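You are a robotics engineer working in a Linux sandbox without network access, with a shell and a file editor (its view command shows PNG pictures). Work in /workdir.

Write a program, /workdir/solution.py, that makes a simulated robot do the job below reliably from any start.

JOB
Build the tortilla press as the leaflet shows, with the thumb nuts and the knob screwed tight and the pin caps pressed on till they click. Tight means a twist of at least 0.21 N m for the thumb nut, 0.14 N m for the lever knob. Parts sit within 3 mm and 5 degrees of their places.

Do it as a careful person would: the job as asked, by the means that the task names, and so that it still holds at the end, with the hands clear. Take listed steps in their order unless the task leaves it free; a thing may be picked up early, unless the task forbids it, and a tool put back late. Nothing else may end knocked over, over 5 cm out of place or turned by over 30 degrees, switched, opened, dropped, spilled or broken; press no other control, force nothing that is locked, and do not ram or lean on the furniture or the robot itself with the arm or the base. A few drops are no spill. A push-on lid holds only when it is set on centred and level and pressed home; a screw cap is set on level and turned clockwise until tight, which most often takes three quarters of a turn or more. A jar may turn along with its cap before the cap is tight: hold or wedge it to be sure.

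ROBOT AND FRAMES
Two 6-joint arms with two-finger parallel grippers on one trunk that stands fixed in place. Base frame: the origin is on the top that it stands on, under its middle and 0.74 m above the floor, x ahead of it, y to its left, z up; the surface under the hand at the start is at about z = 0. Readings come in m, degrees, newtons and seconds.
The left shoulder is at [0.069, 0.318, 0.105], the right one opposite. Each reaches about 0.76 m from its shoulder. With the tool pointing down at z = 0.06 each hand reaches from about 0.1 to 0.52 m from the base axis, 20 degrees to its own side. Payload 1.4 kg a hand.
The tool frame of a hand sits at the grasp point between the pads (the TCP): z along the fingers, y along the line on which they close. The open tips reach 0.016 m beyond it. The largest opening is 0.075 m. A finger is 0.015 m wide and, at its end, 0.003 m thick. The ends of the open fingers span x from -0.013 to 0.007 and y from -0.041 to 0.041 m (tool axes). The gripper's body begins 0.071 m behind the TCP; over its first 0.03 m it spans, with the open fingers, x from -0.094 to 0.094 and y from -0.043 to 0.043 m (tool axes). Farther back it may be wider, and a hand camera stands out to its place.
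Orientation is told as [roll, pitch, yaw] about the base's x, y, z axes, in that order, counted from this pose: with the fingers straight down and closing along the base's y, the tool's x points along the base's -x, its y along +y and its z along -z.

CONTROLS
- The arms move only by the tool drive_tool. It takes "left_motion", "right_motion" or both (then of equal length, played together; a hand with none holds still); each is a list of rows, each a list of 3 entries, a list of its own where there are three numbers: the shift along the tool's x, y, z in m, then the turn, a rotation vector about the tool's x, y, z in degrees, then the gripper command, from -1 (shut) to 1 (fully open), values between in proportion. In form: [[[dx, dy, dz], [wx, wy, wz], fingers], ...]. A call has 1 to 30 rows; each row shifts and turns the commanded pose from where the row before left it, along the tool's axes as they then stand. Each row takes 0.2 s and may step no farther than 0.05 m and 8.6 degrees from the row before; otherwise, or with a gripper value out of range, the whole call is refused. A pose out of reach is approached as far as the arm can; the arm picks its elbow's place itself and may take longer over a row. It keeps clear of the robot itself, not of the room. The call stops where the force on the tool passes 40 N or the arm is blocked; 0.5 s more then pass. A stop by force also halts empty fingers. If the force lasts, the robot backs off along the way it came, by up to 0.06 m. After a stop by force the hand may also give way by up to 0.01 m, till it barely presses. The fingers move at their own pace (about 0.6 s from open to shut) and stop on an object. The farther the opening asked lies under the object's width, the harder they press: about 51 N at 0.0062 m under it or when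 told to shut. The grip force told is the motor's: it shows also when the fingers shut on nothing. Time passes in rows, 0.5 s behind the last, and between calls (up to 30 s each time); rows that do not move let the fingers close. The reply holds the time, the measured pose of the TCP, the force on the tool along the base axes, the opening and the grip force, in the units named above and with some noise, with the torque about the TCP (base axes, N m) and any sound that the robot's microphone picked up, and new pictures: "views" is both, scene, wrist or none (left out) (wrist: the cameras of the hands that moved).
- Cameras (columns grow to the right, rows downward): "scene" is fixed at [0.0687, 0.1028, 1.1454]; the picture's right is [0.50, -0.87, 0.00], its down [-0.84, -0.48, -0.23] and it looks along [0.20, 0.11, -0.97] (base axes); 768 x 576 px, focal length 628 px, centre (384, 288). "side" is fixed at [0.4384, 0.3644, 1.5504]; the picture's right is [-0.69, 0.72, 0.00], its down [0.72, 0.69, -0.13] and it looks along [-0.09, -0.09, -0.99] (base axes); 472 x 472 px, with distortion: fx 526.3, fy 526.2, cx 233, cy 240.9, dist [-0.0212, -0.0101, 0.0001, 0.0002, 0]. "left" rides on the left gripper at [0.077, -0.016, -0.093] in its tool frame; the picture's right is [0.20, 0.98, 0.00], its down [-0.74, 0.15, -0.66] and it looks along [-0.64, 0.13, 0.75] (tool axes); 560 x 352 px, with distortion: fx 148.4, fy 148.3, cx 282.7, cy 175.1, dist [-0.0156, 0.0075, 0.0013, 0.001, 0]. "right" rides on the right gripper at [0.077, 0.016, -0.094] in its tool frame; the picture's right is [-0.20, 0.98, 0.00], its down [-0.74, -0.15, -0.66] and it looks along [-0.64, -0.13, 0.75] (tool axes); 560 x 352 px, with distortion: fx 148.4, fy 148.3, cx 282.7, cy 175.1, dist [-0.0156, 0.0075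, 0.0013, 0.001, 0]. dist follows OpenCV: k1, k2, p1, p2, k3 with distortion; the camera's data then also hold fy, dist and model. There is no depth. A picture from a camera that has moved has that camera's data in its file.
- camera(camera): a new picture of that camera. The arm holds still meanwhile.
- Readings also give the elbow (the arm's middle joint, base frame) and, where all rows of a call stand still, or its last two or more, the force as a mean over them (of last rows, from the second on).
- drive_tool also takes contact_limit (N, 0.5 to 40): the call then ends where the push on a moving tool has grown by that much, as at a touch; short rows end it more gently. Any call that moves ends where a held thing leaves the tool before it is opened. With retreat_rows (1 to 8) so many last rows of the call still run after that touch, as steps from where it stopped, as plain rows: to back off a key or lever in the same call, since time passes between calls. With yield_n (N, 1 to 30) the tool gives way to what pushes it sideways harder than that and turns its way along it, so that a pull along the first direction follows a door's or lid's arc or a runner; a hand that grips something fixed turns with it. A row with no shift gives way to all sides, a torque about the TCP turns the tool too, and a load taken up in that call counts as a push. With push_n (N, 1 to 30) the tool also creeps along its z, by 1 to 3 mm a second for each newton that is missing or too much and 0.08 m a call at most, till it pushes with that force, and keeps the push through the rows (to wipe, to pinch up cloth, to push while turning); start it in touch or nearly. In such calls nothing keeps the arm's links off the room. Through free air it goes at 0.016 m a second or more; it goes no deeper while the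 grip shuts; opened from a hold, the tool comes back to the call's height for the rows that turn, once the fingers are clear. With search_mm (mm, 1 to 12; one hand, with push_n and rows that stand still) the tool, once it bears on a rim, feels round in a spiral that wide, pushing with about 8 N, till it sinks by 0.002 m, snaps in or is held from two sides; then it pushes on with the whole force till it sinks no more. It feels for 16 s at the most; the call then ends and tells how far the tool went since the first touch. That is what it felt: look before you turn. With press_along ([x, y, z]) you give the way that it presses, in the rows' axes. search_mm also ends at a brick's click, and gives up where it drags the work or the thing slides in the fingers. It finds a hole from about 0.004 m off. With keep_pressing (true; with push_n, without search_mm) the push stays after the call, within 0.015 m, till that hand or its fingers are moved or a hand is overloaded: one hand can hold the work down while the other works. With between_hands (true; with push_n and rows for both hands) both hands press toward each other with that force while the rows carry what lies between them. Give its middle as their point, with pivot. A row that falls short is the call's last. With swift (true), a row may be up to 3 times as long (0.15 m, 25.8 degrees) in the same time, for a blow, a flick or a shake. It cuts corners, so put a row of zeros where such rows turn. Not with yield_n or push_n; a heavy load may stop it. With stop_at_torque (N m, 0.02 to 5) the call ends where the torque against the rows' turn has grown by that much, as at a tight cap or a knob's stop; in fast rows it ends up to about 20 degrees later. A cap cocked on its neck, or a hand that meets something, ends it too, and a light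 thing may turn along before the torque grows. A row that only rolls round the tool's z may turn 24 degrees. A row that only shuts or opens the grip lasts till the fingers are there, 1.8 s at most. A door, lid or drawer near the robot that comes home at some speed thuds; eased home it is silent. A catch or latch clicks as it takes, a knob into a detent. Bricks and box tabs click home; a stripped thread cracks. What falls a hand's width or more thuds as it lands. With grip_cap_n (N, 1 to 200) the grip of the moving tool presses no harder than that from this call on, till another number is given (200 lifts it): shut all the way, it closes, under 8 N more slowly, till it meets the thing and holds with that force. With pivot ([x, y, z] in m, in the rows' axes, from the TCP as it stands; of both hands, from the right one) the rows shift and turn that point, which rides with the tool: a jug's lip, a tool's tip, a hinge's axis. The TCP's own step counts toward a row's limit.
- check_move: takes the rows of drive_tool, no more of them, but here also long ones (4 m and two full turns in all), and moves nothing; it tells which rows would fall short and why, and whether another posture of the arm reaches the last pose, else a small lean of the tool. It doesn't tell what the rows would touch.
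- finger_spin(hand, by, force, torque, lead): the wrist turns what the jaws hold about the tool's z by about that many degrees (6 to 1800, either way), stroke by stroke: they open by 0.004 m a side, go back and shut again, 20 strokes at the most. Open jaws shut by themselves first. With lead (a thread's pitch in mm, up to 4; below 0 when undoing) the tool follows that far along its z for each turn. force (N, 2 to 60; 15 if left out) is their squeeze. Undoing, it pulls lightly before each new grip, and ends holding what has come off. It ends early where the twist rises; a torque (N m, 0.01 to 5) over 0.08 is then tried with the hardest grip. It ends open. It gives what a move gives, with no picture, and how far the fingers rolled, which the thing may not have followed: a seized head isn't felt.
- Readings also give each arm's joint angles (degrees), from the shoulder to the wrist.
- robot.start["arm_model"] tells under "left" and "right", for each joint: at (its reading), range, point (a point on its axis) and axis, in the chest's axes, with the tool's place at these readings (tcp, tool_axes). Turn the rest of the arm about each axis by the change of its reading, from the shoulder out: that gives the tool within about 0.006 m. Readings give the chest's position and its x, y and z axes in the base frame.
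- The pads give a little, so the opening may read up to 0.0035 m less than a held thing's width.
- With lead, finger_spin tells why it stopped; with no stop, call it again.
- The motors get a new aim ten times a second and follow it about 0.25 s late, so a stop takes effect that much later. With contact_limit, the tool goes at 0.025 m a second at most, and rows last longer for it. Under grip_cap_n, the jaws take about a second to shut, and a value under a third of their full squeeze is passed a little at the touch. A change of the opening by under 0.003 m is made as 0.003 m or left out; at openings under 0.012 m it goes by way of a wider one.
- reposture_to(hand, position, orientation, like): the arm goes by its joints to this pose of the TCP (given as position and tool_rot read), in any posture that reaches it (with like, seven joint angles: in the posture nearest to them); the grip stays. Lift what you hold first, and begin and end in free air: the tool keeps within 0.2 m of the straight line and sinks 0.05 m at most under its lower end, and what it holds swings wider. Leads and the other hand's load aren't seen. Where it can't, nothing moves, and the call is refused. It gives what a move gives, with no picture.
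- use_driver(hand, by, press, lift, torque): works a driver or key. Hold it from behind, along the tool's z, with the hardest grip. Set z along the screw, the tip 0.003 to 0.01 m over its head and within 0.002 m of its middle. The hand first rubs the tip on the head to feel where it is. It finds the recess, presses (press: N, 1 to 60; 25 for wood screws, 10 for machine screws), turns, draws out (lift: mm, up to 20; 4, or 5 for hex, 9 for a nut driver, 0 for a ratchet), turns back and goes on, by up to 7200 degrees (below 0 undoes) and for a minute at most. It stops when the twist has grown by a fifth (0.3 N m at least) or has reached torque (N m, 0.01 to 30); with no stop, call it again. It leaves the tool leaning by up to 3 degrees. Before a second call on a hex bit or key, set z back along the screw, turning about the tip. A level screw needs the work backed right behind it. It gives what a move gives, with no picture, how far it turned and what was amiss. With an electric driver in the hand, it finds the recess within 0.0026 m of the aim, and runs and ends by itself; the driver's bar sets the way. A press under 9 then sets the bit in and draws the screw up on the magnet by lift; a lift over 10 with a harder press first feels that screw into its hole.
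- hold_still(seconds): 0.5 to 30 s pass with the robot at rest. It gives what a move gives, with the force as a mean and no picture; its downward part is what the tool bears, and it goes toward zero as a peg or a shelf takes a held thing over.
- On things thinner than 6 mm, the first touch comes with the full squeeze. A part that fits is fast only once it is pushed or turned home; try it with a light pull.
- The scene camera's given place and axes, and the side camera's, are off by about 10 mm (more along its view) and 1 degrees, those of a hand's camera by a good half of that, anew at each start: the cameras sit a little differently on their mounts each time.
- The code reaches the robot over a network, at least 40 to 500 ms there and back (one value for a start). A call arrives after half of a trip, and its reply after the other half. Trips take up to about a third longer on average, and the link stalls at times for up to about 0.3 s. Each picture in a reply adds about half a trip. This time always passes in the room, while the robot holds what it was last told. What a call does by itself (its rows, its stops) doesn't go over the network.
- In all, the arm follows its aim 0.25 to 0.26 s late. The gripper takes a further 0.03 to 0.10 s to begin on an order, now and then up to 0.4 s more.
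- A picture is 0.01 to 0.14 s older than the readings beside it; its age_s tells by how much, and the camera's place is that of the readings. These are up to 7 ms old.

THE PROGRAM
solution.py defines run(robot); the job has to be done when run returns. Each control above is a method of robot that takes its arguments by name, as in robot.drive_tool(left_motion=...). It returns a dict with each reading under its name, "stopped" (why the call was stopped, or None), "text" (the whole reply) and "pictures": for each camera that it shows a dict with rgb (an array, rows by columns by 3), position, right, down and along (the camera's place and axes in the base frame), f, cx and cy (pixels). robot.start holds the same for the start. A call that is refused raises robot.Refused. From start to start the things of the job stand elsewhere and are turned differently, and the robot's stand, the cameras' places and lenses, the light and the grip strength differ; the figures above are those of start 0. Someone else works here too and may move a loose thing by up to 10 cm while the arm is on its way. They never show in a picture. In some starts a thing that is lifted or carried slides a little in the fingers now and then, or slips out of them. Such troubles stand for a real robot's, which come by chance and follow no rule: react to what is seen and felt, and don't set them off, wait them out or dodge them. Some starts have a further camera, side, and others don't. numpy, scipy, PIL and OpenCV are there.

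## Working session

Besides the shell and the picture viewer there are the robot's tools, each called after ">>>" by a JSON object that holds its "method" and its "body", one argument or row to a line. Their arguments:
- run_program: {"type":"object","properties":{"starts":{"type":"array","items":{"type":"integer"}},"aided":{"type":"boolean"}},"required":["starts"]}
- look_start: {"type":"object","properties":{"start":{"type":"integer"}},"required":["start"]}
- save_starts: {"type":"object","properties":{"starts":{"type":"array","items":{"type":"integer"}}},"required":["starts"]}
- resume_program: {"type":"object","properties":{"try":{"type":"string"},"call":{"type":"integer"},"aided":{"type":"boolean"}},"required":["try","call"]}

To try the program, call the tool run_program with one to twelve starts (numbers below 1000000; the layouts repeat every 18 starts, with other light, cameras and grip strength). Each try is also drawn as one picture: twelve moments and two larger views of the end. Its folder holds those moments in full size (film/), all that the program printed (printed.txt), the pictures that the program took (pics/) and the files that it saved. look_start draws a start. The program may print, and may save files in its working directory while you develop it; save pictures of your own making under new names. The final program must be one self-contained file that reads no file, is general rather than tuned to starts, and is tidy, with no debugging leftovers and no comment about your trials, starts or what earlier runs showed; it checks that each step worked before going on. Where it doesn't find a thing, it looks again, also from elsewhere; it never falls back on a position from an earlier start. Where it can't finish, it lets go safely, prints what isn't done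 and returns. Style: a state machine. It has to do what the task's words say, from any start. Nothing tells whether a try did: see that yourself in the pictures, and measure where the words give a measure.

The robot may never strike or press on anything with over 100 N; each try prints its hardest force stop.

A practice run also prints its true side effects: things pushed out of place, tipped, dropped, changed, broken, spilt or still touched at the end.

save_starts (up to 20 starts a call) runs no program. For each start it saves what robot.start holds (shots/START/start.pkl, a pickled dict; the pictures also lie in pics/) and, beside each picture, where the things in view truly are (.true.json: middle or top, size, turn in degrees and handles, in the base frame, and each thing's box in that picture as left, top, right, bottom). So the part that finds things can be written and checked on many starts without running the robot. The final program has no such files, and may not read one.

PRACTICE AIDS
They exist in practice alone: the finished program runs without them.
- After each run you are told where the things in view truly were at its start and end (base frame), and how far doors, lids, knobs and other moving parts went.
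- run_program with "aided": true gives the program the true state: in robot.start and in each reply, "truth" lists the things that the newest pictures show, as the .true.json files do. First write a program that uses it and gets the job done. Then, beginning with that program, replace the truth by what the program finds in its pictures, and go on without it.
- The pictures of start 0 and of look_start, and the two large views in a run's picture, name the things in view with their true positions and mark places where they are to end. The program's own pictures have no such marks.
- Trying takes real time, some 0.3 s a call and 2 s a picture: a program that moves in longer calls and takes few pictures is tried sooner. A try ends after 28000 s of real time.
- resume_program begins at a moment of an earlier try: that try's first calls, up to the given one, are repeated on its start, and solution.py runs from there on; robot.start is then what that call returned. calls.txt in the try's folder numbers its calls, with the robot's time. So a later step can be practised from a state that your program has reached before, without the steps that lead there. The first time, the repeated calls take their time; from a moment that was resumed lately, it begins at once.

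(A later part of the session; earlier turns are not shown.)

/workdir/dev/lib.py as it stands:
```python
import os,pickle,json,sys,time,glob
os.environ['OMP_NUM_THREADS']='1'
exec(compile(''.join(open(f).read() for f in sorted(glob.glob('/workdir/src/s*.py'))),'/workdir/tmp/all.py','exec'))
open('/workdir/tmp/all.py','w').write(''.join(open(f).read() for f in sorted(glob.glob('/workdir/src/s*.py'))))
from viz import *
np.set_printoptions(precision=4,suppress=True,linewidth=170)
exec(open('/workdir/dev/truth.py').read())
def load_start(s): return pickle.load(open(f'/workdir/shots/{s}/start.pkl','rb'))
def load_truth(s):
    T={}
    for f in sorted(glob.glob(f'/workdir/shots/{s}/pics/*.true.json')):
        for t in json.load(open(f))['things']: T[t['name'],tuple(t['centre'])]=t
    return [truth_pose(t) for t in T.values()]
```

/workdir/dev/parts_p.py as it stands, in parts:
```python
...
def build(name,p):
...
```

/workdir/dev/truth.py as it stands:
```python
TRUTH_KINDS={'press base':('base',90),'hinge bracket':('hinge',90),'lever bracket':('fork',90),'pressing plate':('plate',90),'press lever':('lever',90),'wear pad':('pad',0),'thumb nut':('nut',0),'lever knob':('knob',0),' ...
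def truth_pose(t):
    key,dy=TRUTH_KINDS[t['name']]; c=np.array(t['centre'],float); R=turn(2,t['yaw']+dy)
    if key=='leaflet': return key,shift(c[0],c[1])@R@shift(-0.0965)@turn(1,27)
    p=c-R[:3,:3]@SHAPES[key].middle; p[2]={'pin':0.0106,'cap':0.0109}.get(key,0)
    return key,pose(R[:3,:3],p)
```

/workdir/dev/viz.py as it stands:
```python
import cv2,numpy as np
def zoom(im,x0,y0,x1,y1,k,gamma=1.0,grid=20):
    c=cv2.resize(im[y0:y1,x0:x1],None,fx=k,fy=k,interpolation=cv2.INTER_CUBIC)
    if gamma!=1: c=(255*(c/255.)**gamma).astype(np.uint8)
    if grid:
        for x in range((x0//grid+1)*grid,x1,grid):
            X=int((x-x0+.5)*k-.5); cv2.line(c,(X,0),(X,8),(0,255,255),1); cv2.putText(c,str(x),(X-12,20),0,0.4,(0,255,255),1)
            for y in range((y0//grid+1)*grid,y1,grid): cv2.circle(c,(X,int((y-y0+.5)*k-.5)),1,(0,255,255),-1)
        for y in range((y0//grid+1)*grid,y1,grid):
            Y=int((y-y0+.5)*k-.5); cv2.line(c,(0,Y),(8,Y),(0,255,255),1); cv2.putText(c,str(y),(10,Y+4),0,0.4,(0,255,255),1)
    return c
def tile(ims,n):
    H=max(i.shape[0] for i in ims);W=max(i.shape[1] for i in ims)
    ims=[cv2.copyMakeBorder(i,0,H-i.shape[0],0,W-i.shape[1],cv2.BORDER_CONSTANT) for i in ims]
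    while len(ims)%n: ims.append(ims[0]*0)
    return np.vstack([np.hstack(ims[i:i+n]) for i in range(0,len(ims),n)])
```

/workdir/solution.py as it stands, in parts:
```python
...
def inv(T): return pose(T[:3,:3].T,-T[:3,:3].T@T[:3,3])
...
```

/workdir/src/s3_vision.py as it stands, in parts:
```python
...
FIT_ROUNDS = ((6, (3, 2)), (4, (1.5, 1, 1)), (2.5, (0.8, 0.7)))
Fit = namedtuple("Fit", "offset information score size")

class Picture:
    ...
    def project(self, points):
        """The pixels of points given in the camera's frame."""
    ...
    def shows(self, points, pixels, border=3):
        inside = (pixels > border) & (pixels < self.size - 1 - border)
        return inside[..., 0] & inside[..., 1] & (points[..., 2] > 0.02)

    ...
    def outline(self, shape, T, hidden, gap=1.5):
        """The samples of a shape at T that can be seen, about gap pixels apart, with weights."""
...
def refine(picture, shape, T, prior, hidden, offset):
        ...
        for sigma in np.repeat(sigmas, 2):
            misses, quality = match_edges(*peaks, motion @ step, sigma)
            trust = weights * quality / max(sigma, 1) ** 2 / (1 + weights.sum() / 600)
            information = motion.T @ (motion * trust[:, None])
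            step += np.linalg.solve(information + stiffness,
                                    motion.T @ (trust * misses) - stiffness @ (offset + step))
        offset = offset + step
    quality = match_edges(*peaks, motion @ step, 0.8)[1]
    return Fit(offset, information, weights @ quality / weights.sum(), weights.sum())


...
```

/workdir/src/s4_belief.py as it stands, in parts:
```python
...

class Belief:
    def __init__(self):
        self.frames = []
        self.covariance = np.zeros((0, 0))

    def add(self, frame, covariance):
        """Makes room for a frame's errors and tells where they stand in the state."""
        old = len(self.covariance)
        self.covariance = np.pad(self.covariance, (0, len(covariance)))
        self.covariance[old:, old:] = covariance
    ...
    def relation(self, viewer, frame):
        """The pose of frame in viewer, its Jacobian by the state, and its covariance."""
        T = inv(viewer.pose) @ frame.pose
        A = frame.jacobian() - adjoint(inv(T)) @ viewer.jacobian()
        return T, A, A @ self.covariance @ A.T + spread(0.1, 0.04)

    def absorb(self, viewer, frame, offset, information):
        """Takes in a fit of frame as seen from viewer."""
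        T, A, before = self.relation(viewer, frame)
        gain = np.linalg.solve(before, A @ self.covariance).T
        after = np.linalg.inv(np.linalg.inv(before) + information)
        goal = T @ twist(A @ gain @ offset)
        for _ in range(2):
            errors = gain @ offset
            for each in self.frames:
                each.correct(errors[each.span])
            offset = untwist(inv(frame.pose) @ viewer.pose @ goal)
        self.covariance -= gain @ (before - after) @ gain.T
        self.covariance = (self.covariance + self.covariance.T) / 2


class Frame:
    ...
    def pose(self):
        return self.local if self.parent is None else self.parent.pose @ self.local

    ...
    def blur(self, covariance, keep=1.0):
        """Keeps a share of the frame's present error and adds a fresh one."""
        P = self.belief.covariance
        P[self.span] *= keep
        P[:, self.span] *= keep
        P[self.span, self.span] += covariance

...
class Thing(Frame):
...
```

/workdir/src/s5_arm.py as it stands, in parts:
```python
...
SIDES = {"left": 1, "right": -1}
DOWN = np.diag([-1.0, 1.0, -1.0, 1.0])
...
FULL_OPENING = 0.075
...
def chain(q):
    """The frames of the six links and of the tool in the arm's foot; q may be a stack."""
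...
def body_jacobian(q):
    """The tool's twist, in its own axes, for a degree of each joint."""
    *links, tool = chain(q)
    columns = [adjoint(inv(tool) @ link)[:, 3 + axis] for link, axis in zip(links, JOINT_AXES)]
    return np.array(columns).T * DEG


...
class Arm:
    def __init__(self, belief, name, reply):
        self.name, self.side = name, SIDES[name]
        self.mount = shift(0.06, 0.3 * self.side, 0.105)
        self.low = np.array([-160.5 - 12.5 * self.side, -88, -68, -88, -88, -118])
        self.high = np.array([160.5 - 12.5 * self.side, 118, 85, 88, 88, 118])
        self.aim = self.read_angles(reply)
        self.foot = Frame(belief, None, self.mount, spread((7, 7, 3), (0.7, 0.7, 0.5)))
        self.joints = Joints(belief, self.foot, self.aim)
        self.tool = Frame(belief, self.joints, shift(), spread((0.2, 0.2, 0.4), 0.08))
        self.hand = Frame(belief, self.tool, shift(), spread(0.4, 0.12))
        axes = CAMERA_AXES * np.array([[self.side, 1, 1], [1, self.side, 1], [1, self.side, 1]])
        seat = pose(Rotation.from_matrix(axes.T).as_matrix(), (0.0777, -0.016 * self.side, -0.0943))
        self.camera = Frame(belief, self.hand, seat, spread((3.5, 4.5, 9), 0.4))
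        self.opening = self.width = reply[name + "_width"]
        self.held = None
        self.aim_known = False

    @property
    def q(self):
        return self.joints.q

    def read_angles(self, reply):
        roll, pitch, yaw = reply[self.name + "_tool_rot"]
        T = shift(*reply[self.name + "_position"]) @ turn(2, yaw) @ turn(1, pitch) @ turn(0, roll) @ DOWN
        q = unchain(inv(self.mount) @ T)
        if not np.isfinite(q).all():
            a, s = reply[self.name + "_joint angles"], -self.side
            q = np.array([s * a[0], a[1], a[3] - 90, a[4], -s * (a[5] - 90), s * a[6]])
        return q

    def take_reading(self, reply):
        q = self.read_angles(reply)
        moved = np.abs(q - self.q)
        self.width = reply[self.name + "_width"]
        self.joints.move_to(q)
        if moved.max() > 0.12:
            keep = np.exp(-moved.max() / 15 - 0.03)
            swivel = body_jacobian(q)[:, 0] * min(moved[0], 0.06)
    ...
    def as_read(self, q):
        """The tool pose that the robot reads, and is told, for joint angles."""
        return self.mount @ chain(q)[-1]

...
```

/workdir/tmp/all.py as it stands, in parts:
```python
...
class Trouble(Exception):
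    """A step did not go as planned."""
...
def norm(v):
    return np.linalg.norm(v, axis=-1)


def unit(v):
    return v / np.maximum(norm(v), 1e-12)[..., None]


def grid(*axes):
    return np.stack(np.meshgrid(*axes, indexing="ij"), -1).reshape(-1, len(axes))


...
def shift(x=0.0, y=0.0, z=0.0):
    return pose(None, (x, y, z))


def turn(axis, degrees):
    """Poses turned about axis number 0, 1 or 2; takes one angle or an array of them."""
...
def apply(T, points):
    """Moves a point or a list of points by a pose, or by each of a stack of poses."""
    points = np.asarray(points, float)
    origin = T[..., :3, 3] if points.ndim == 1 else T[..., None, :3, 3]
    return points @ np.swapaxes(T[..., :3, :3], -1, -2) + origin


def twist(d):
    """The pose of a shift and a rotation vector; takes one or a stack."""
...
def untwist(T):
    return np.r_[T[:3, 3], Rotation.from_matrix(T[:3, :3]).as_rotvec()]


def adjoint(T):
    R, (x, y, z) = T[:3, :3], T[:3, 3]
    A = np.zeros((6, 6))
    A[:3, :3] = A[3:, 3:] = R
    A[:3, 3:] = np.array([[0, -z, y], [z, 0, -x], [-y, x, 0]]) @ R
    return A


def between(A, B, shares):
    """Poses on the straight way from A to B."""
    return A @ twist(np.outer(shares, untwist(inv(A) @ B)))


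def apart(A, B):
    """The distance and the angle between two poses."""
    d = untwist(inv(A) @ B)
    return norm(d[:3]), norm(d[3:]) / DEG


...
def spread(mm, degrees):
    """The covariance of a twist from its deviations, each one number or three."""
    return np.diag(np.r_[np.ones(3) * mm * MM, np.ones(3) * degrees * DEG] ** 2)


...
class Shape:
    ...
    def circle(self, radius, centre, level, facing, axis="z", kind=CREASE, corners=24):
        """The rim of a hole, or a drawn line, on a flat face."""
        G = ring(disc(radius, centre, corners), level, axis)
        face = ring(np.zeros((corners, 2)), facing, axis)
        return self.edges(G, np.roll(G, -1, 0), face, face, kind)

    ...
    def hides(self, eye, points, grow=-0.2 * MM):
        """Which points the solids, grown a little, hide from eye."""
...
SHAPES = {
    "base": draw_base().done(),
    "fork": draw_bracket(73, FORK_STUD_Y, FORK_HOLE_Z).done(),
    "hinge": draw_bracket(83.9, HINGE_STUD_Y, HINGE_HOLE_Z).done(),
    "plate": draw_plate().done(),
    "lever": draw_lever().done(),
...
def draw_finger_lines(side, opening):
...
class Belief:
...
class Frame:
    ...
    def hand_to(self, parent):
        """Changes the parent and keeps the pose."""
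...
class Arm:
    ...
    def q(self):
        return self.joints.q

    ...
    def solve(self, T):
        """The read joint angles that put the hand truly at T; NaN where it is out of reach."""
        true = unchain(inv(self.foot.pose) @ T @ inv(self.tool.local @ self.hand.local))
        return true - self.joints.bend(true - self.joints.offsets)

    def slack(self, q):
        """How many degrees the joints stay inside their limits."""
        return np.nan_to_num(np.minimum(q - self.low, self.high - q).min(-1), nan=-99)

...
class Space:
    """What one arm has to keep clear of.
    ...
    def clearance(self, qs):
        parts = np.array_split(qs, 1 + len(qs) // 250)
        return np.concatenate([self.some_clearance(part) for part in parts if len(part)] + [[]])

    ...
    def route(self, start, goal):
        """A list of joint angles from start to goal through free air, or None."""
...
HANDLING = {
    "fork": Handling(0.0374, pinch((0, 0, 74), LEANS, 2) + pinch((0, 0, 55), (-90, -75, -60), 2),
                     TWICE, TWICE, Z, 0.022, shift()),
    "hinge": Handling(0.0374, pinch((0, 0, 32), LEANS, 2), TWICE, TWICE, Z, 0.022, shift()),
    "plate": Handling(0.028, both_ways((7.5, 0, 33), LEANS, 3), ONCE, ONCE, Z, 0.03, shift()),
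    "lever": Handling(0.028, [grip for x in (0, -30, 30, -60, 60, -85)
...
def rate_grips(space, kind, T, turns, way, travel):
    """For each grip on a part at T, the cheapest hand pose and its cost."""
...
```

View /workdir/tmp/a.png

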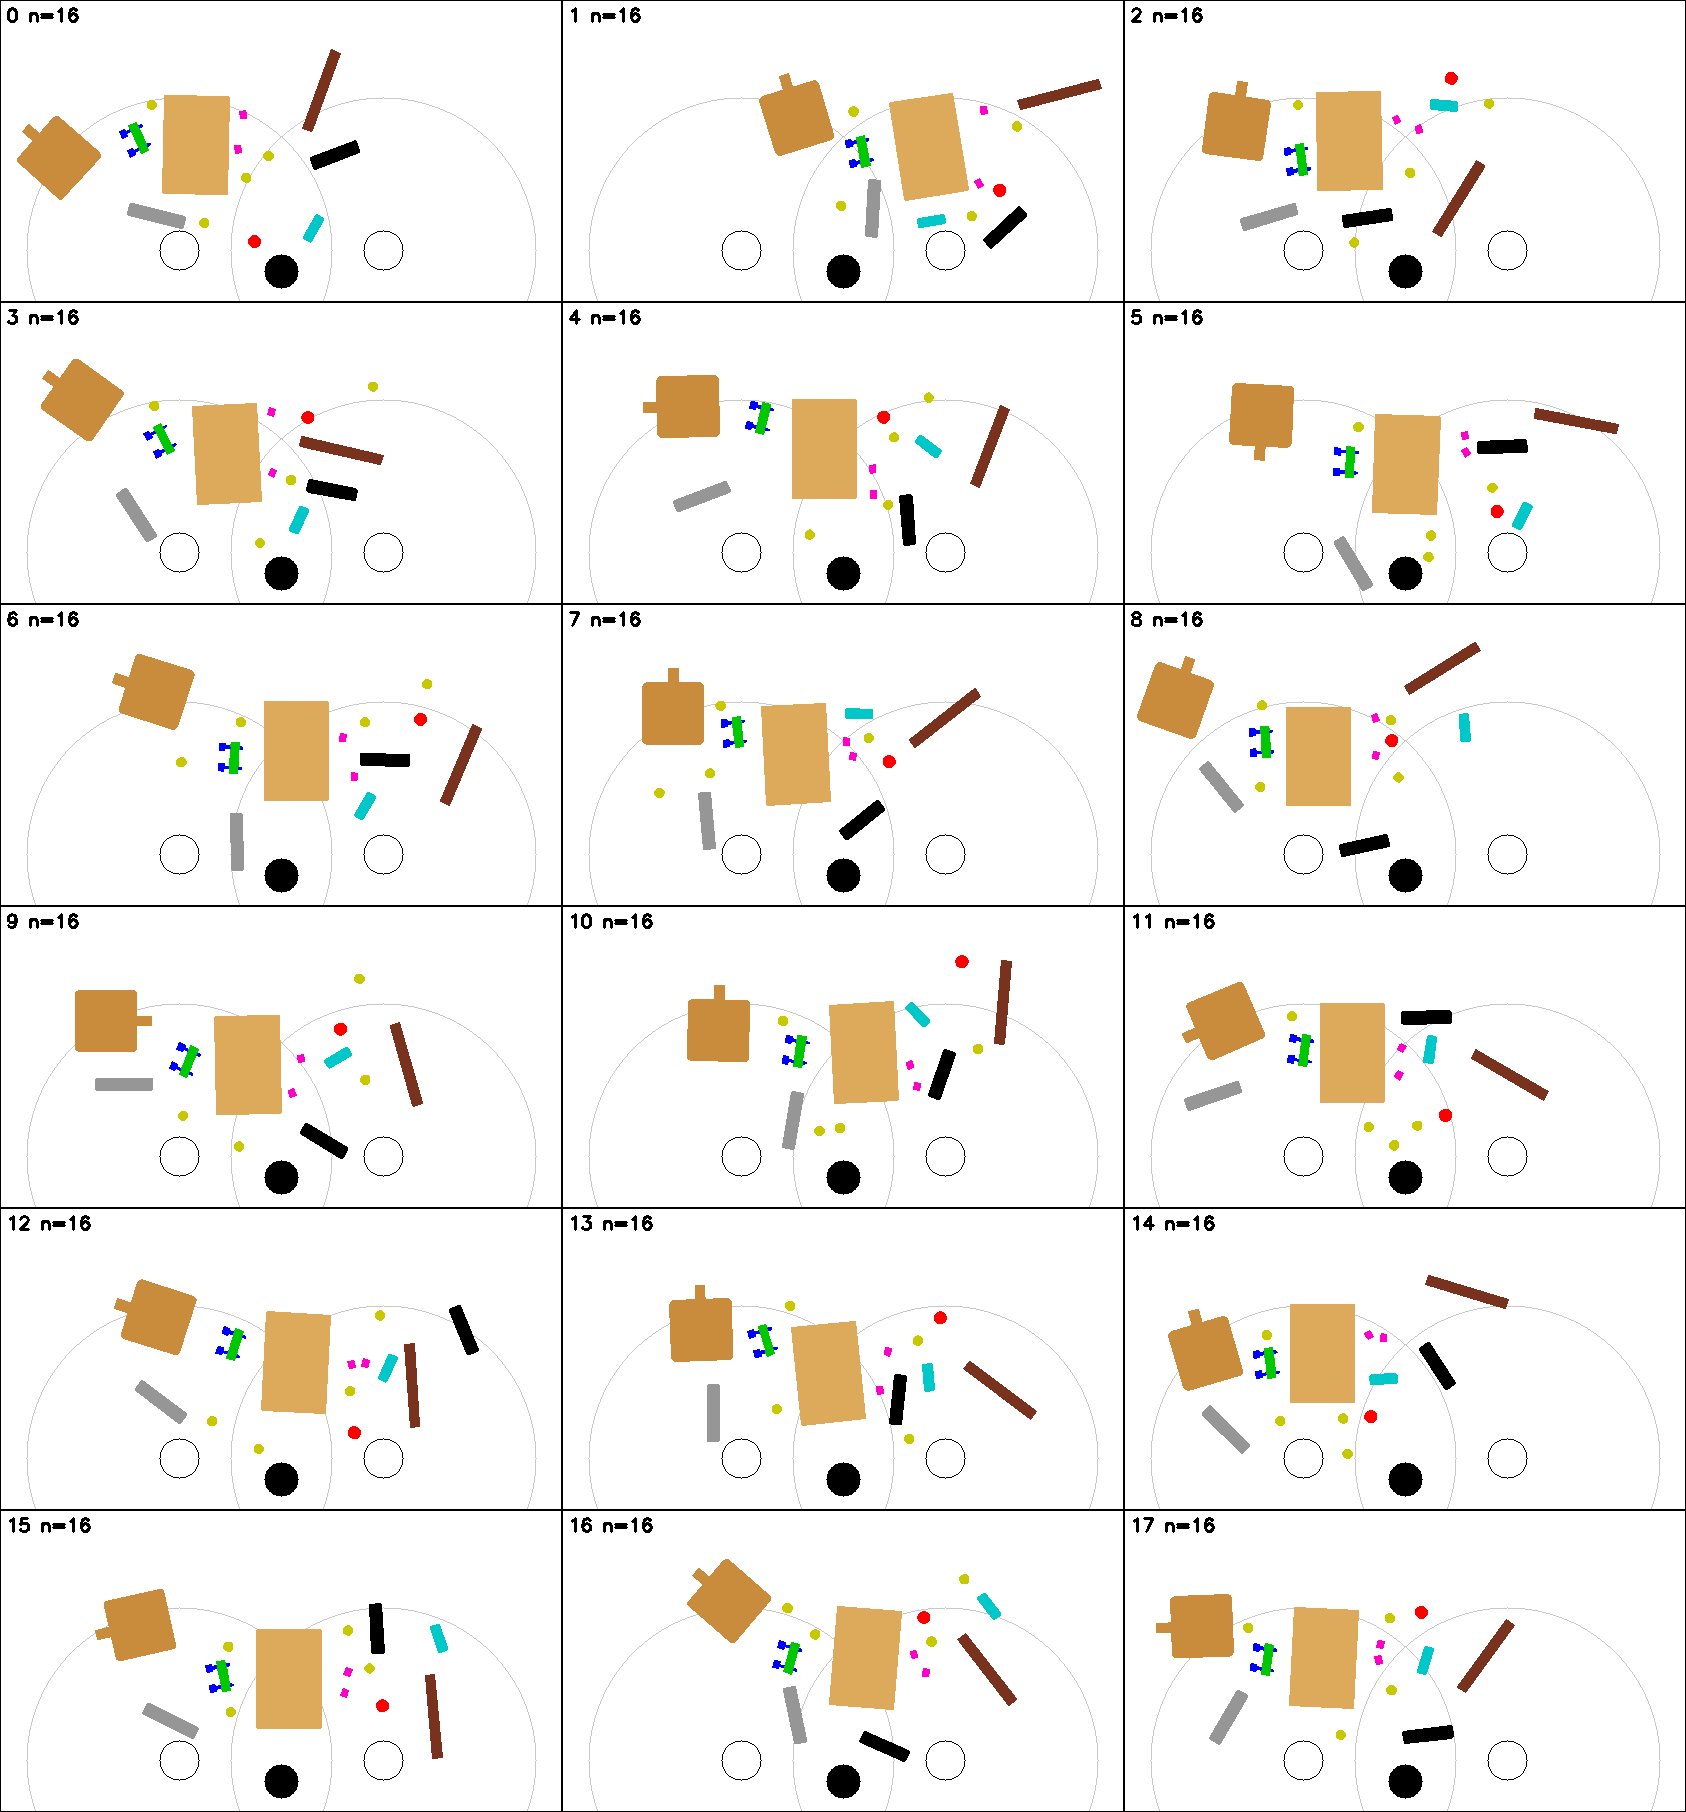

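```bash
cd /workdir/dev; export OMP_NUM_THREADS=1 OPENBLAS_NUM_THREADS=1; python - <<'E'
from lib import *
st=load_start(13); print(st['arm_model']['right'])
for s,kind,p,n in ((13,'nut',(0.118,-0.195),'right'),(15,'hinge',(0.177,0.325),'left')):
    TH=load_truth(s); B=Belief(); arm=Arm(B,n,load_start(s)); i=next(i for i,(k,T) in enumerate(TH) if norm(T[:2,3]-p)<0.01); H=HANDLING[kind]
    sp=Space(arm,H.width+0.012,[(SHAPES[k],T) for j,(k,T) in enumerate(TH) if j!=i])
    for g in H.grips:
        P=TH[i][1]@H.turns@g.pose; q=arm.solve(P); sl=arm.slack(q); ok=sl>-20
        if ok.any():
            c=sp.clearance(q[ok]); j=np.argmax(np.minimum(c*1000,sl[ok])); print(kind,q[ok][j].round(0),sl[ok][j].round(1),(c[j]*1000).round(1))
E
```

```text
{'at': [0.36, 26.56, 0.0, 73.41, 81.64, 89.6, 0.39], 'range': [[-148.0, 173.0], [-88.0, 118.0], [0.0, 0.0], [2.0, 175.0], [-88.0, 88.0], [2.0, 178.0], [-118.0, 118.0]], 'point': [[0.06, -0.3, -0.0409], [0.08, -0.2999, 0.0], [0.08, -0.2999, 0.0], [0.1981, -0.2991, 0.2362], [0.4497, -0.2975, 0.2528], [0.4872, -0.2973, 0.1778], [0.4467, -0.2973, 0.1436]], 'axis': [[0.0, 0.0, 1.0], [-0.0062, 1.0, 0.0], [0.0, 0.0, 0.0], [-0.0062, 1.0, 0.0], [-0.0062, 1.0, 0.0], [-0.9996, -0.0062, 0.028], [-0.0281, 0.0068, -0.9996]], 'slides': [False, False, False, False, False, False, False], 'tcp': [0.399, -0.2964, 0.0139], 'tool_axes': [[-0.9996, 0.0006, 0.0281], [0.0008, 1.0, 0.0068], [-0.0281, 0.0068, -0.9996]]}
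nut [ 94. -25.  60.  68. -34. 114.] 4.3 2.6
nut [ 80. -26.  59.  68. -25. 113.] 5.0 2.9
nut [  55.  -30.   59.   66.   17. -110.] 8.4 3.3
nut [ 57. -32.  60.  54.  -4.  28.] 24.7 3.9
nut [ 53. -22.  56.  55.   0.  24.] 29.1 4.6
nut [ 97. -36.  65.  62.  -9. -82.] 20.2 3.9
nut [110. -30.  66.  60. -17. -68.] 19.3 3.2
nut [15. -7. 57. 59. 19. 43.] 28.0 2.6
nut [60. 20. 34. 72.  1.  1.] 16.3 2.4
hinge [ 85. -26.  70.  80. -54. 129.] -11.3 -21.1
hinge [ 59. -49.  68.  68. -45.  85.] 17.3 -11.5
hinge [ 31. -51.  65.  59. -25.  54.] 20.4 -2.2
hinge [ 12. -39.  60.  57.  -9.  38.] 25.2 -8.6
hinge [  2. -24.  54.  59.   0.  29.] 28.6 -8.7
hinge [-4. -8. 47. 64.  6. 22.] 24.1 -13.7
hinge [-8.  8. 41. 70. 10. 17.] 18.1 -7.9
hinge [-10.  23.  34.  77.  12.  12.] 11.4 1.8
```

```bash
cd /workdir/src; python - <<'E'
s=open('s3_vision.py').read()
s=s.replace('Fit = namedtuple("Fit", "offset information score size")','Fit = namedtuple("Fit", "offset information pull score size")')
s=s.replace('''    return Fit(offset, information, weights @ quality / weights.sum(), weights.sum())''',
'''    return Fit(offset, information, (information + stiffness) @ offset,
               weights @ quality / weights.sum(), weights.sum())''')
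open('s3_vision.py','w').write(s)
s=open('s4_belief.py').read()
s=s.replace('''    def absorb(self, viewer, frame, offset, information):
        """Takes in a fit of frame as seen from viewer."""
        T, A, before = self.relation(viewer, frame)
        gain = np.linalg.solve(before, A @ self.covariance).T
        after = np.linalg.inv(np.linalg.inv(before) + information)
''','''    def absorb(self, viewer, frame, fit):
        """Takes in a fit of frame as seen from viewer."""
        T, A, before = self.relation(viewer, frame)
        gain = np.linalg.solve(before, A @ self.covariance).T
        after = np.linalg.inv(np.linalg.inv(before) + fit.information)
        offset = after @ fit.pull
''')
s=s.replace('''class Belief:
''','''def evidence(fit, prior):
    """The log likelihood of a fit under a prior, up to a constant."""
    offset = np.linalg.solve(np.linalg.inv(prior) + fit.information, fit.pull)
    return (fit.pull @ offset - np.linalg.slogdet(np.eye(6) + fit.information @ prior)[1]) / 2


class Belief:
''')
s=s.replace('''    @property
    def centre(self):
        return apply(self.pose, self.shape.middle)
''','''    @property
    def centre(self):
        return apply(self.pose, self.shape.middle)

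    def looseness(self, mm, degrees, axes=None):
        """The covariance of shifts and turns along axes (the room's if None) about its middle."""
        axes = pose(None, self.centre) if axes is None else axes
        A = adjoint(inv(self.pose) @ axes)
        covariance = A @ spread(mm, degrees) @ A.T
        if self.kind in ("nut", "knob"):
            covariance[5] = covariance[:, 5] = 0
        return covariance
''')
open('s4_belief.py','w').write(s)
s=open('s5_arm.py').read()
s=s.replace('''        self.held = None
        self.aim_known = False
''','''        self.held = None
        self.aim_known = False
        self.bias = np.zeros(6)
        self.finger_fits = 0
''')
open('s5_arm.py','w').write(s)
E
cat > s8_rig.py <<'E'
# ---------------------------------------------------------------------------------------------
# Moving and looking
# ---------------------------------------------------------------------------------------------

SHUT = 0.0
STICTION = np.array([0.5, 0.8, 0.5, 1.0, 1.0, 1.0])
FADING = np.array([0.7, -0.6, 0.5, -0.4, 0.3, -0.2, 0.1, 0.0])
GOOD_FIT = 0.2


def raised(T, height, way=Z):
    return pose(None, way * height) @ T


def quiet_dither(q):
    """A joint wiggle that frees every joint from its friction and moves the TCP least."""
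    wiggles = grid(*[(1, -1)] * 6) * STICTION
    motion = wiggles @ body_jacobian(q).T * (1, 1, 1, 0.03, 0.03, 0.03)
    return wiggles[norm(motion).argmin()]


class Rig:
    """The robot and what it believes about the room."""

    def __init__(self, robot):
        self.robot, self.reply = robot, robot.start
        self.belief = Belief()
        self.arms = [Arm(self.belief, name, robot.start) for name in SIDES]
        self.things = []

    def other(self, arm):
        return self.arms[arm is self.arms[0]]

    def space(self, arm, opening=None, without=(), carrying=True):
        other = self.other(arm)
        solids = [(t.shape, t.pose) for t in self.things if t is not arm.held and t not in without]
        load = (arm.held.shape, arm.held.local) if arm.held and carrying else None
        opening = arm.width if opening is None else opening
        return Space(arm, opening, solids, other.balls(other.q, other.width), load)

    def call(self, control, **arguments):
        try:
            self.reply = getattr(self.robot, control)(**arguments)
        except self.robot.Refused as refusal:
            raise Trouble(f"{control} was refused: {refusal}")
        for arm in self.arms:
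            arm.take_reading(self.reply)
        return self.reply

    def drive(self, plans, **options):
        """Plays (aim, opening) lists, one for each arm given. Tells why it stopped, if it did."""
        count = max(map(len, plans.values()))
        for first in range(0, count, 30):
            motions = {}
            for arm, plan in plans.items():
                rows = motions[arm.name + "_motion"] = []
                for i in range(first, min(first + 30, count)):
                    aim, arm.opening = plan[min(i, len(plan) - 1)]
                    step = untwist(inv(arm.as_read(arm.aim)) @ arm.as_read(aim))
                    rows.append([step[:3].tolist(), (step[3:] / DEG).tolist(),
                                 float(np.clip(2 * arm.opening / FULL_OPENING - 1, -1, 1))])
                    arm.aim = aim
            stopped = self.call("drive_tool", **motions, **options)["stopped"]
            if stopped:
                for arm in plans:
                    arm.aim, arm.aim_known = arm.q + arm.bias, False
                return stopped
        return None

    def rows_through(self, arm, qs, stride, opening=None, start=None):
        """A plan through joint angles in steps of at most stride (m), from the present aim."""
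        plan, last = [], arm.aim if start is None else start
        for q in qs:
            fine = np.linspace(last, q + arm.bias, 9)
            tools = chain(fine)[-1]
            steps = np.array([apart(a, b) for a, b in zip(tools, tools[1:])]).max(0) * 8
            count = int(np.ceil(max(steps[0] / stride, steps[1] / min(8.2, stride * 400), 1e-6)))
            plan += [(aim, arm.opening if opening is None else opening)
                     for aim in np.linspace(last, fine[-1], count + 1)[1:]]
            last = fine[-1]
        return plan

    def reach(self, arm, T):
        q = arm.solve(T)
        if not np.all(arm.slack(q) > -1):
            raise Trouble(f"the {arm.name} hand cannot reach there")
        return q

    def line(self, arm, T):
        """Joint angles along the straight way from where the hand is to T."""
        count = 1 + int(apart(arm.hand.pose, T)[0] / 0.015)
        return self.reach(arm, between(arm.hand.pose, T, np.arange(1, count + 1) / count))

    def slide(self, arm, T, stride=0.01, **options):
        return self.drive({arm: self.rows_through(arm, self.line(arm, T), stride)}, **options)

    def set_fingers(self, arm, opening):
        if self.drive({arm: [(arm.aim, opening)] * 2}):
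            raise Trouble("the fingers were stopped")

    def resume_aim(self, arm):
        """Tells the arm a pose outright, so that the relative rows start from a known one."""
        q = arm.q + arm.bias
        T = arm.as_read(q)
        angles = Rotation.from_matrix((T @ DOWN)[:3, :3]).as_euler("xyz", degrees=True)
        self.call("reposture_to", hand=arm.name, position=T[:3, 3].tolist(), orientation=angles.tolist(),
                  like=list(self.reply[arm.name + "_joint angles"]))
        arm.aim, arm.aim_known = q, True

    def travel(self, arm, q, opening=None):
        """Goes to joint angles through free air; the fingers change on the way."""
        if not arm.aim_known:
            self.resume_aim(arm)
        space = self.space(arm, None if opening is None else max(opening, arm.width))
        path = space.route(arm.q, q)
        if path is None:
            raise Trouble(f"no free way for the {arm.name} arm")
        plan, last = [], arm.aim
        for a, b in zip(path, path[1:]):
            pieces = np.linspace(a, b, 2 + int(norm((b - a) * JOINT_PACE) / 22))
            gaps = space.clearance(np.linspace(a, b, 3 * len(pieces) - 2))
            for i, piece in enumerate(pieces[1:]):
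                stride = np.clip(0.012 + gaps[3 * i:3 * i + 4].min(), 0.015, 0.035 if arm.held else 0.048)
                plan += self.rows_through(arm, [piece], stride, opening, last)
                last = plan[-1][0]
        stopped = self.drive({arm: plan})
        if stopped:
            raise Trouble(f"the {arm.name} arm was stopped: {stopped}")

    def miss(self, arm, T):
        """How far the hand, and with it what it holds, is from T."""
        points = np.zeros((1, 3)) if arm.held is None else apply(arm.held.local, arm.held.shape.skeleton)
        return max(norm(apply(arm.hand.pose, points) - apply(T, points)).max(),
                   apart(arm.hand.pose, T)[1] * 0.5 * MM)

    def settle(self, arm, T, tolerance, tries=5):
        """Brings the hand to rest at T nearby, wiggling the joints out of their friction."""
        q = self.reach(arm, T)
        for _ in range(tries):
            if self.miss(arm, T) < tolerance:
                return True
            wiggle = quiet_dither(q)
            plan = self.rows_through(arm, self.line(arm, T), 0.01)[:-1]
            if self.drive({arm: plan + [(q + arm.bias + wiggle * share, arm.opening) for share in FADING]}):
                raise Trouble(f"the {arm.name} hand met something")
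            arm.bias = np.clip(arm.bias + 0.7 * (q - arm.q), -4, 4)
        return self.miss(arm, T) < tolerance

    def screen(self, viewer, but=None):
        """A test for which points, given in a camera's frame, are hidden from it."""
        into = inv(viewer.pose)
        solids = [(t.shape, into @ t.pose) for t in self.things if t is not but] + [(STAND, into)]
        centres, radii = [], []
        for arm in self.arms:
            own = arm.camera is viewer
            balls = arm.balls(arm.q, arm.width)
            centres.append(apply(into, balls[0][:LINK_BALL_COUNT if own else None]))
            radii.append(balls[1][:LINK_BALL_COUNT if own else None])
            if own and but is not arm.hand:
                hand = into @ arm.hand.pose
                solids += [(FINGERS[s], hand @ shift(y=s * arm.width / 2)) for s in (-1, 1)] + [(PALM, hand)]
        centres, radii = np.vstack(centres), np.concatenate(radii)
        solids = [(shape, inv(T), apply(T, shape.middle)) for shape, T in solids]

        def hidden(points):
            far = norm(points)
            along = np.clip(points @ centres.T / far[:, None], 0, far[:, None])
            mask = ((centres ** 2).sum(1) - 2 * along * (points @ centres.T) / far[:, None] + along ** 2
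                    < radii ** 2).any(1)
            for shape, U, middle in solids:
                ahead = points @ middle / far
                near = ~mask & (middle @ middle - ahead ** 2 < shape.radius ** 2) & (ahead - shape.radius < far)
                if near.any():
                    mask[near] = shape.hides(U[:3, 3], apply(U, points[near]))
            return mask
        return hidden

    def leeway(self, thing):
        """How a thing may have moved unnoticed: in the fingers, or where it stands."""
        for arm in self.arms:
            if arm.held is thing:
                return thing.looseness((2, 0.2, 2), (0.4, 4, 0.4), arm.hand.pose @ shift(z=0.008))
        return thing.looseness((2, 2, 0.1), (0.05, 0.05, 2))

    def observe(self, picture, viewer, thing, leeway=None):
        """Fits a thing where it is expected in a picture and believes a good fit."""
        leeway = self.leeway(thing) if leeway is None else leeway
        T, _, prior = self.belief.relation(viewer, thing)
        fit = fit_shape(picture, thing.shape, T, prior + leeway, self.screen(viewer, thing))
        if fit is None or fit.score < GOOD_FIT or fit.size < 15:
            return None
        if evidence(fit, prior + leeway) > evidence(fit, prior) + 2:
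            thing.blur(leeway)
        self.belief.absorb(viewer, thing, fit)
        return fit

    def wrist_picture(self, arm):
        """A picture from a hand's camera; the first ones also tell how the camera sits."""
        picture = Picture(self.call("camera", camera=arm.name)["pictures"][arm.name])
        if arm.finger_fits < 5 and arm.held is None:
            T, _, prior = self.belief.relation(arm.camera, arm.hand)
            fit = fit_shape(picture, draw_finger_lines(arm.side, arm.width), T, prior,
                            self.screen(arm.camera, arm.hand))
            if fit and fit.score > 0.35:
                self.belief.absorb(arm.camera, arm.hand, fit)
                arm.finger_fits += 1
        return picture

    def look(self, arm, *wanted, others=0):
        """Measures the wanted things, and some others in view; tells whether all were found."""
        picture = self.wrist_picture(arm)
        into = inv(arm.camera.pose)
        points = {t: apply(into, t.centre) for t in self.things if t not in wanted}
        shown = [t for t, point in points.items() if picture.shows(point, picture.project(point))]
        shown.sort(key=lambda t: norm(points[t]) - 1.5 * t.shape.radius)
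        ordered = sorted([*wanted, *shown[:others]], key=lambda t: -min(t.shape.radius, 0.2) + (t.kind == "leaflet"))
        fits = {thing: self.observe(picture, arm.camera, thing) for thing in ordered}
        return all(fits[thing] for thing in wanted)


E
cat > ../dev/build.sh <<'E'
#!/bin/bash
# usage: build.sh [dev files...]  -> solution.py = src + hook + dev files ; no args = final
cd /workdir
cat src/s*.py > solution.py
if [ $# -gt 0 ]; then cat dev/truth.py dev/hook.py >> solution.py; for f in "$@"; do cat dev/$f >> solution.py; done; fi
python -m py_compile solution.py && wc -l solution.py
E
chmod +x ../dev/build.sh
cat > ../dev/hook.py <<'E'

# ======================= development hook =======================
import os,sys,pickle,time,glob
np.set_printoptions(precision=2,suppress=True,linewidth=200)
_LOG=open('log.txt','w') if 'runs' in os.getcwd() else sys.stdout
DEV=dict(calls=0,pic=0,last=None,im=None,t=0)
def L(*a):
    print(f"[{DEV['calls']} {DEV['t']:.0f}s]",*a,file=_LOG); _LOG.flush()
def mmdeg(T): d=untwist(T); return np.r_[d[:3]/MM,d[3:]/DEG]
_call=Rig.call
def call(self,control,**kw):
    DEV['calls']+=1
    r=_call(self,control,**kw); DEV['t']=r['t']
    if control!='camera':
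        s=control
        for a in self.arms:
            if a.name+'_motion' in kw or kw.get('hand')==a.name:
                s+=f" {a.name[0]} n={len(kw.get(a.name+'_motion',[]))} p={a.hand.pose[:3,3]/MM} lag={(a.as_read(a.q)[:3,3]-a.as_read(a.aim-a.bias)[:3,3])/MM} dq={a.q-a.aim} F={r[a.name+'_wrist_force']} M={r[a.name+'_wrist_torque']} w={a.width/MM:.1f}/{r[a.name+'_finger_force']}"
                with open('joints.txt','a') as f: print(a.name,len(kw.get(a.name+'_motion',[])),a.joints.load,int(a.aim_known),*a.q,*a.aim,file=f)
        extra=[l for l in r['text'].split('\n') if not l.startswith(('left_','right_','t:','chest'))]
        L(s,{k:v for k,v in kw.items() if 'motion' not in k and control!='reposture_to'} or '',r['stopped'] or '',' | '.join(extra)[:300])
    return r
Rig.call=call
def _flush():
    if DEV['im'] is not None: cv2.imwrite(DEV['name'],DEV['im'][...,::-1],[cv2.IMWRITE_JPEG_QUALITY,88])
_observe=Rig.observe
_fit_shape=fit_shape
def fit_shape(*a):
    DEV['fit']=_fit_shape(*a); return DEV['fit']
def observe(self,picture,viewer,thing,*a,**k):
    before=inv(viewer.pose)@thing.pose; t0=time.process_time()
    fit=_observe(self,picture,viewer,thing,*a,**k); raw=DEV['fit']
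    T=inv(viewer.pose)@thing.pose
    if DEV['last'] is not picture:
        DEV['last']=picture; DEV['im']=cv2.resize(picture.rgb,None,fx=2,fy=2,interpolation=cv2.INTER_CUBIC); DEV['name']=f"ov{DEV['calls']:04d}_{picture.size[0]}.jpg"
    U=T if fit or not raw else before@twist(raw.offset)
    i,_=picture.outline(thing.shape,U,self.screen(viewer,thing),gap=2)
    for u in picture.project(apply(U,thing.shape.points[i])): cv2.circle(DEV['im'],(int((u[0]*2+.5)*8),int((u[1]*2+.5)*8)),5,(0,255,0) if fit else (255,0,255),-1,cv2.LINE_AA,3)
    _flush()
    P=self.belief.relation(viewer,thing)[2]
    L('   see',thing.kind,'OK' if fit else 'NO',f'{raw.score:.2f}/{raw.size:.0f}' if raw else None,'d',mmdeg(inv(before)@U),'sd',np.sqrt(np.diag(P))/np.r_[[MM]*3,[DEG]*3],f'{time.process_time()-t0:.2f}s')
    return fit
Rig.observe=observe
def aided_things(rig,leaflet=None):
    for t in rig.robot.start['truth']:
        k,T=truth_pose(t)
        if k!='leaflet': add_thing(rig,k,T)
    if leaflet: add_thing(rig,'leaflet',shift(*leaflet[:2])@turn(2,leaflet[2])@shift(-0.0965)@turn(1,27),8)
def add_thing(rig,k,T,mm=2):
    th=Thing(rig.belief,k,T,spread(0.01,0.01)); th.blur(th.looseness((mm,mm,0.15),(0.05,0.05,mm*0.6))); rig.things.append(th); return th
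def truth_report(rig,*kinds):
    for t in rig.reply.get('truth',[]):
        k,T=truth_pose(t)
        if k in kinds: L('TRUTH',{a:b for a,b in t.items() if a not in('box',)})
class _P(pickle.Pickler):
    def persistent_id(self,o):
        if o is DEV.get('robot'): return 'robot'
        if isinstance(o,type) and globals().get(o.__name__) is o and o.__module__==__name__: return 'class:'+o.__name__
        return None
class _U(pickle.Unpickler):
    def persistent_load(self,i): return DEV['robot'] if i=='robot' else globals()[i[6:]]
def checkpoint(obj,rig,tag=''):
    DEV['robot']=rig.robot; keep=rig.reply; rig.reply={k:v for k,v in keep.items() if k!='pictures'}
    with open(f"cp{DEV['calls']:04d}_{keep['t']:.2f}.pkl",'wb') as f: _P(f).dump((DEV['calls'],obj))
    rig.reply=keep; L('CHECKPOINT',tag)
def restore(robot):
    if robot.start['t']<0.5: return None
    DEV['robot']=robot; start=os.getcwd().split('_')[-1]
    files=sorted(glob.glob(f"/workdir/runs/*_{start}/cp*_{robot.start['t']:.2f}.pkl"))
    DEV['calls'],obj=_U(open(files[-1],'rb')).load(); L('restored',files[-1]); return obj
E
```

```text
(no output)
```

```bash
cd /workdir/src; cat > s9_skills.py <<'E'
# ---------------------------------------------------------------------------------------------
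# Picking and placing
# ---------------------------------------------------------------------------------------------

HOVER = 0.035
WIDE, NARROW = 0.014, 0.007
PARKED = np.array([50, -10, -10, 70, 0, 0])
Choice = namedtuple("Choice", "cost arm thing grip goal")


class Hands(Rig):
    def park(self, arm):
        q = PARKED * (arm.side, 1, 1, 1, 1, 1)
        if np.abs(arm.q - q).max() > 8:
            self.travel(arm, q)

    def view(self, arm, point, height, heading_wanted=0):
        """Brings a hand's camera over a point, well clear of everything."""
        space = self.space(arm)
        options = grid(np.arange(0, 360, 20), (0, -15, -30, -45), (0, 0.04, 0.08))
        poses = (shift(*point[:2], height) @ turn(2, options[:, 0]) @ twist(np.outer(options[:, 2], (-1, 0, 0, 0, 0, 0)))
                 @ turn(1, options[:, 1]) @ DOWN)
        qs = arm.solve(poses)
        good = np.flatnonzero(arm.slack(qs) > 4)
        good = good[space.clearance(qs[good]) > 0.03]
        if not len(good):
            return False
        costs = np.abs(qs[good, 5] - heading_wanted) / 60 + np.abs(options[good, 1]) / 30 + options[good, 2] / 0.08
        self.travel(arm, qs[good[costs.argmin()]])
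        return True

    def choose(self, things, goal, arms):
        """The cheapest arm, thing and grip that take one of things straight to goal."""
        choices = []
        for thing, arm in itertools.product(things, arms):
            how = HANDLING[thing.kind]
            space = self.space(arm, how.width + WIDE, without=[thing])
            space.other = None
            picks, pick_costs = rate_grips(space, thing.kind, thing.pose, how.turns, Z, HOVER)
            space.opening = how.width + NARROW
            puts, put_costs = rate_grips(space, thing.kind, goal, how.seat_turns, goal[:3, :3] @ how.way, how.travel)
            costs = pick_costs + put_costs + [grip.cost for grip in how.grips]
            best = costs.argmin()
            if np.isfinite(costs[best]):
                grip = inv(thing.pose) @ picks[best]
                choices.append(Choice(costs[best], arm, thing, grip, inv(goal) @ puts[best] @ inv(grip)))
        return min(choices, default=None, key=lambda choice: choice.cost)

    def pick(self, arm, thing, grip):
        width = HANDLING[thing.kind].width
        self.travel(arm, self.reach(arm, raised(thing.pose @ grip, HOVER)), width + WIDE)
        if not self.look(arm, thing, others=3):
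            raise Trouble(f"the {thing.kind} is not where it was")
        self.settle(arm, raised(thing.pose @ grip, HOVER * 0.8), 2 * MM, tries=2)
        self.look(arm, thing)
        self.slide(arm, raised(thing.pose @ grip, 0.003))
        self.settle(arm, thing.pose @ grip, 1 * MM, tries=3)
        self.set_fingers(arm, SHUT)
        if not -0.005 < arm.width - width < 0.003:
            raise Trouble(f"the fingers closed to {arm.width:.4f} on the {thing.kind}")
        slip = untwist(inv(arm.hand.pose) @ thing.pose @ grip) * (1, 0, 1, 0, 1, 0)
        thing.put(arm.hand, twist(slip) @ inv(grip), spread(0.01, 0.01))
        thing.blur(thing.looseness((0.8, 0.3, 0.6), (0.7, 1.5, 0.7), arm.hand.pose @ shift(z=0.008)))
        arm.held, arm.joints.load = thing, PART_MASSES.get(thing.kind, 0.03)
        self.slide(arm, raised(arm.hand.pose, HOVER))
        if not self.look(arm, thing):
            raise Trouble(f"the {thing.kind} is not in the fingers")

    def holding_at(self, arm, T):
        return T @ inv(arm.held.local)

    def align(self, arm, anchor, seat, tolerance, *guides):
        """Looks and corrects until the held part stands at seat in anchor's frame."""
        for _ in range(5):
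            if not self.look(arm, arm.held, anchor, *guides):
                raise Trouble(f"the {arm.held.kind} or its place is out of sight")
            T = self.holding_at(arm, anchor.pose @ seat)
            if self.miss(arm, T) < tolerance:
                return
            self.settle(arm, T, tolerance * 0.8, tries=3)

    def ease(self, arm, T, rows=14):
        """Moves straight to T under a fading wiggle; tells how far short the hand stays."""
        start = arm.hand.pose
        qs = self.reach(arm, between(start, T, np.minimum(np.arange(1, rows + 5) / rows, 1)))
        shares = np.r_[np.resize((0.45, -0.45), rows), 0.3, -0.2, 0.1, 0]
        wiggle = quiet_dither(qs[0])
        self.drive({arm: [(q + arm.bias + wiggle * share, arm.opening) for q, share in zip(qs, shares)]})
        return (T - arm.hand.pose)[:3, 3] @ unit((T - start)[:3, 3])

    def let_go(self, arm, parent, gap=NARROW):
        thing = arm.held
        self.set_fingers(arm, HANDLING[thing.kind].width + gap)
        thing.hand_to(parent)
        arm.held, arm.joints.load = None, 0.0


E
cat > ../dev/x1.py <<'E'

LF={'4':(0.625,0.03,-89+90),'13':(0.645,0.064,0)}
def setup(robot):
    rig=Hands(robot); aided_things(rig,LF[os.getcwd().split('start')[-1]])
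    base=next(t for t in rig.things if t.kind=='base')
    for arm in rig.arms:
        rig.view(arm,np.array([0.3,0.3*arm.side]),0.13); rig.look(arm,others=6)
        rig.view(arm,base.centre+(0,0.12*arm.side,0),0.13,60); rig.look(arm,others=6)
        rig.view(arm,base.centre+(0,0.12*arm.side,0),0.13,-60); rig.look(arm,others=6)
        L(arm.name,'foot',mmdeg(inv(arm.mount)@arm.foot.pose),'offs',arm.joints.offsets,'cam',arm.camera.local[:3,3]/MM)
        rig.park(arm)
    return rig
def loose(rig,kind): return [t for t in rig.things if t.kind==kind and t.parent is None]
def fetch(rig,base,kind,seat,arms=None):
    how=HANDLING[kind]
    c=rig.choose(loose(rig,kind),base.pose@seat,arms or rig.arms); arm=c.arm; L('CHOICE',kind,arm.name,c.cost,mmdeg(c.grip))
    rig.park(rig.other(arm)); rig.pick(arm,c.thing,c.grip)
    hover=pose(None,how.way*how.travel)@seat@c.goal
    rig.travel(arm,rig.reach(arm,rig.holding_at(arm,base.pose@hover)))
    return arm,c.thing,seat@c.goal,hover
def run(robot):
    rig=restore(robot)
    if rig is None: rig=setup(robot); checkpoint(rig,rig,'setup')
    base=next(t for t in rig.things if t.kind=='base')
    for kind,seat in LEAFLET[:2]:
        arm,thing,seat,hover=fetch(rig,base,kind,seat)
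        rig.align(arm,base,shift(z=-0.003)@hover,0.6*MM)
        L('SHORT',rig.ease(arm,rig.holding_at(arm,base.pose@seat))/MM)
        rig.look(arm,thing,base); L('IN PLACE',mmdeg(inv(base.pose@seat)@thing.pose))
        rig.let_go(arm,base); thing.put(base,seat,spread((0.5,0.5,0.1),(0.1,0.1,0.4)))
        rig.slide(arm,raised(arm.hand.pose,0.035)); rig.look(arm,thing,base); truth_report(rig,kind,'base')
        checkpoint(rig,rig,kind)
    arm,thing,seat,hover=fetch(rig,base,*LEAFLET[2])
    rig.align(arm,base,shift(z=-0.003)@hover,0.6*MM)
    checkpoint(rig,rig,'nut over stud')
E
cd ../dev; ./build.sh x1.py
```

```text
1554 solution.py
```

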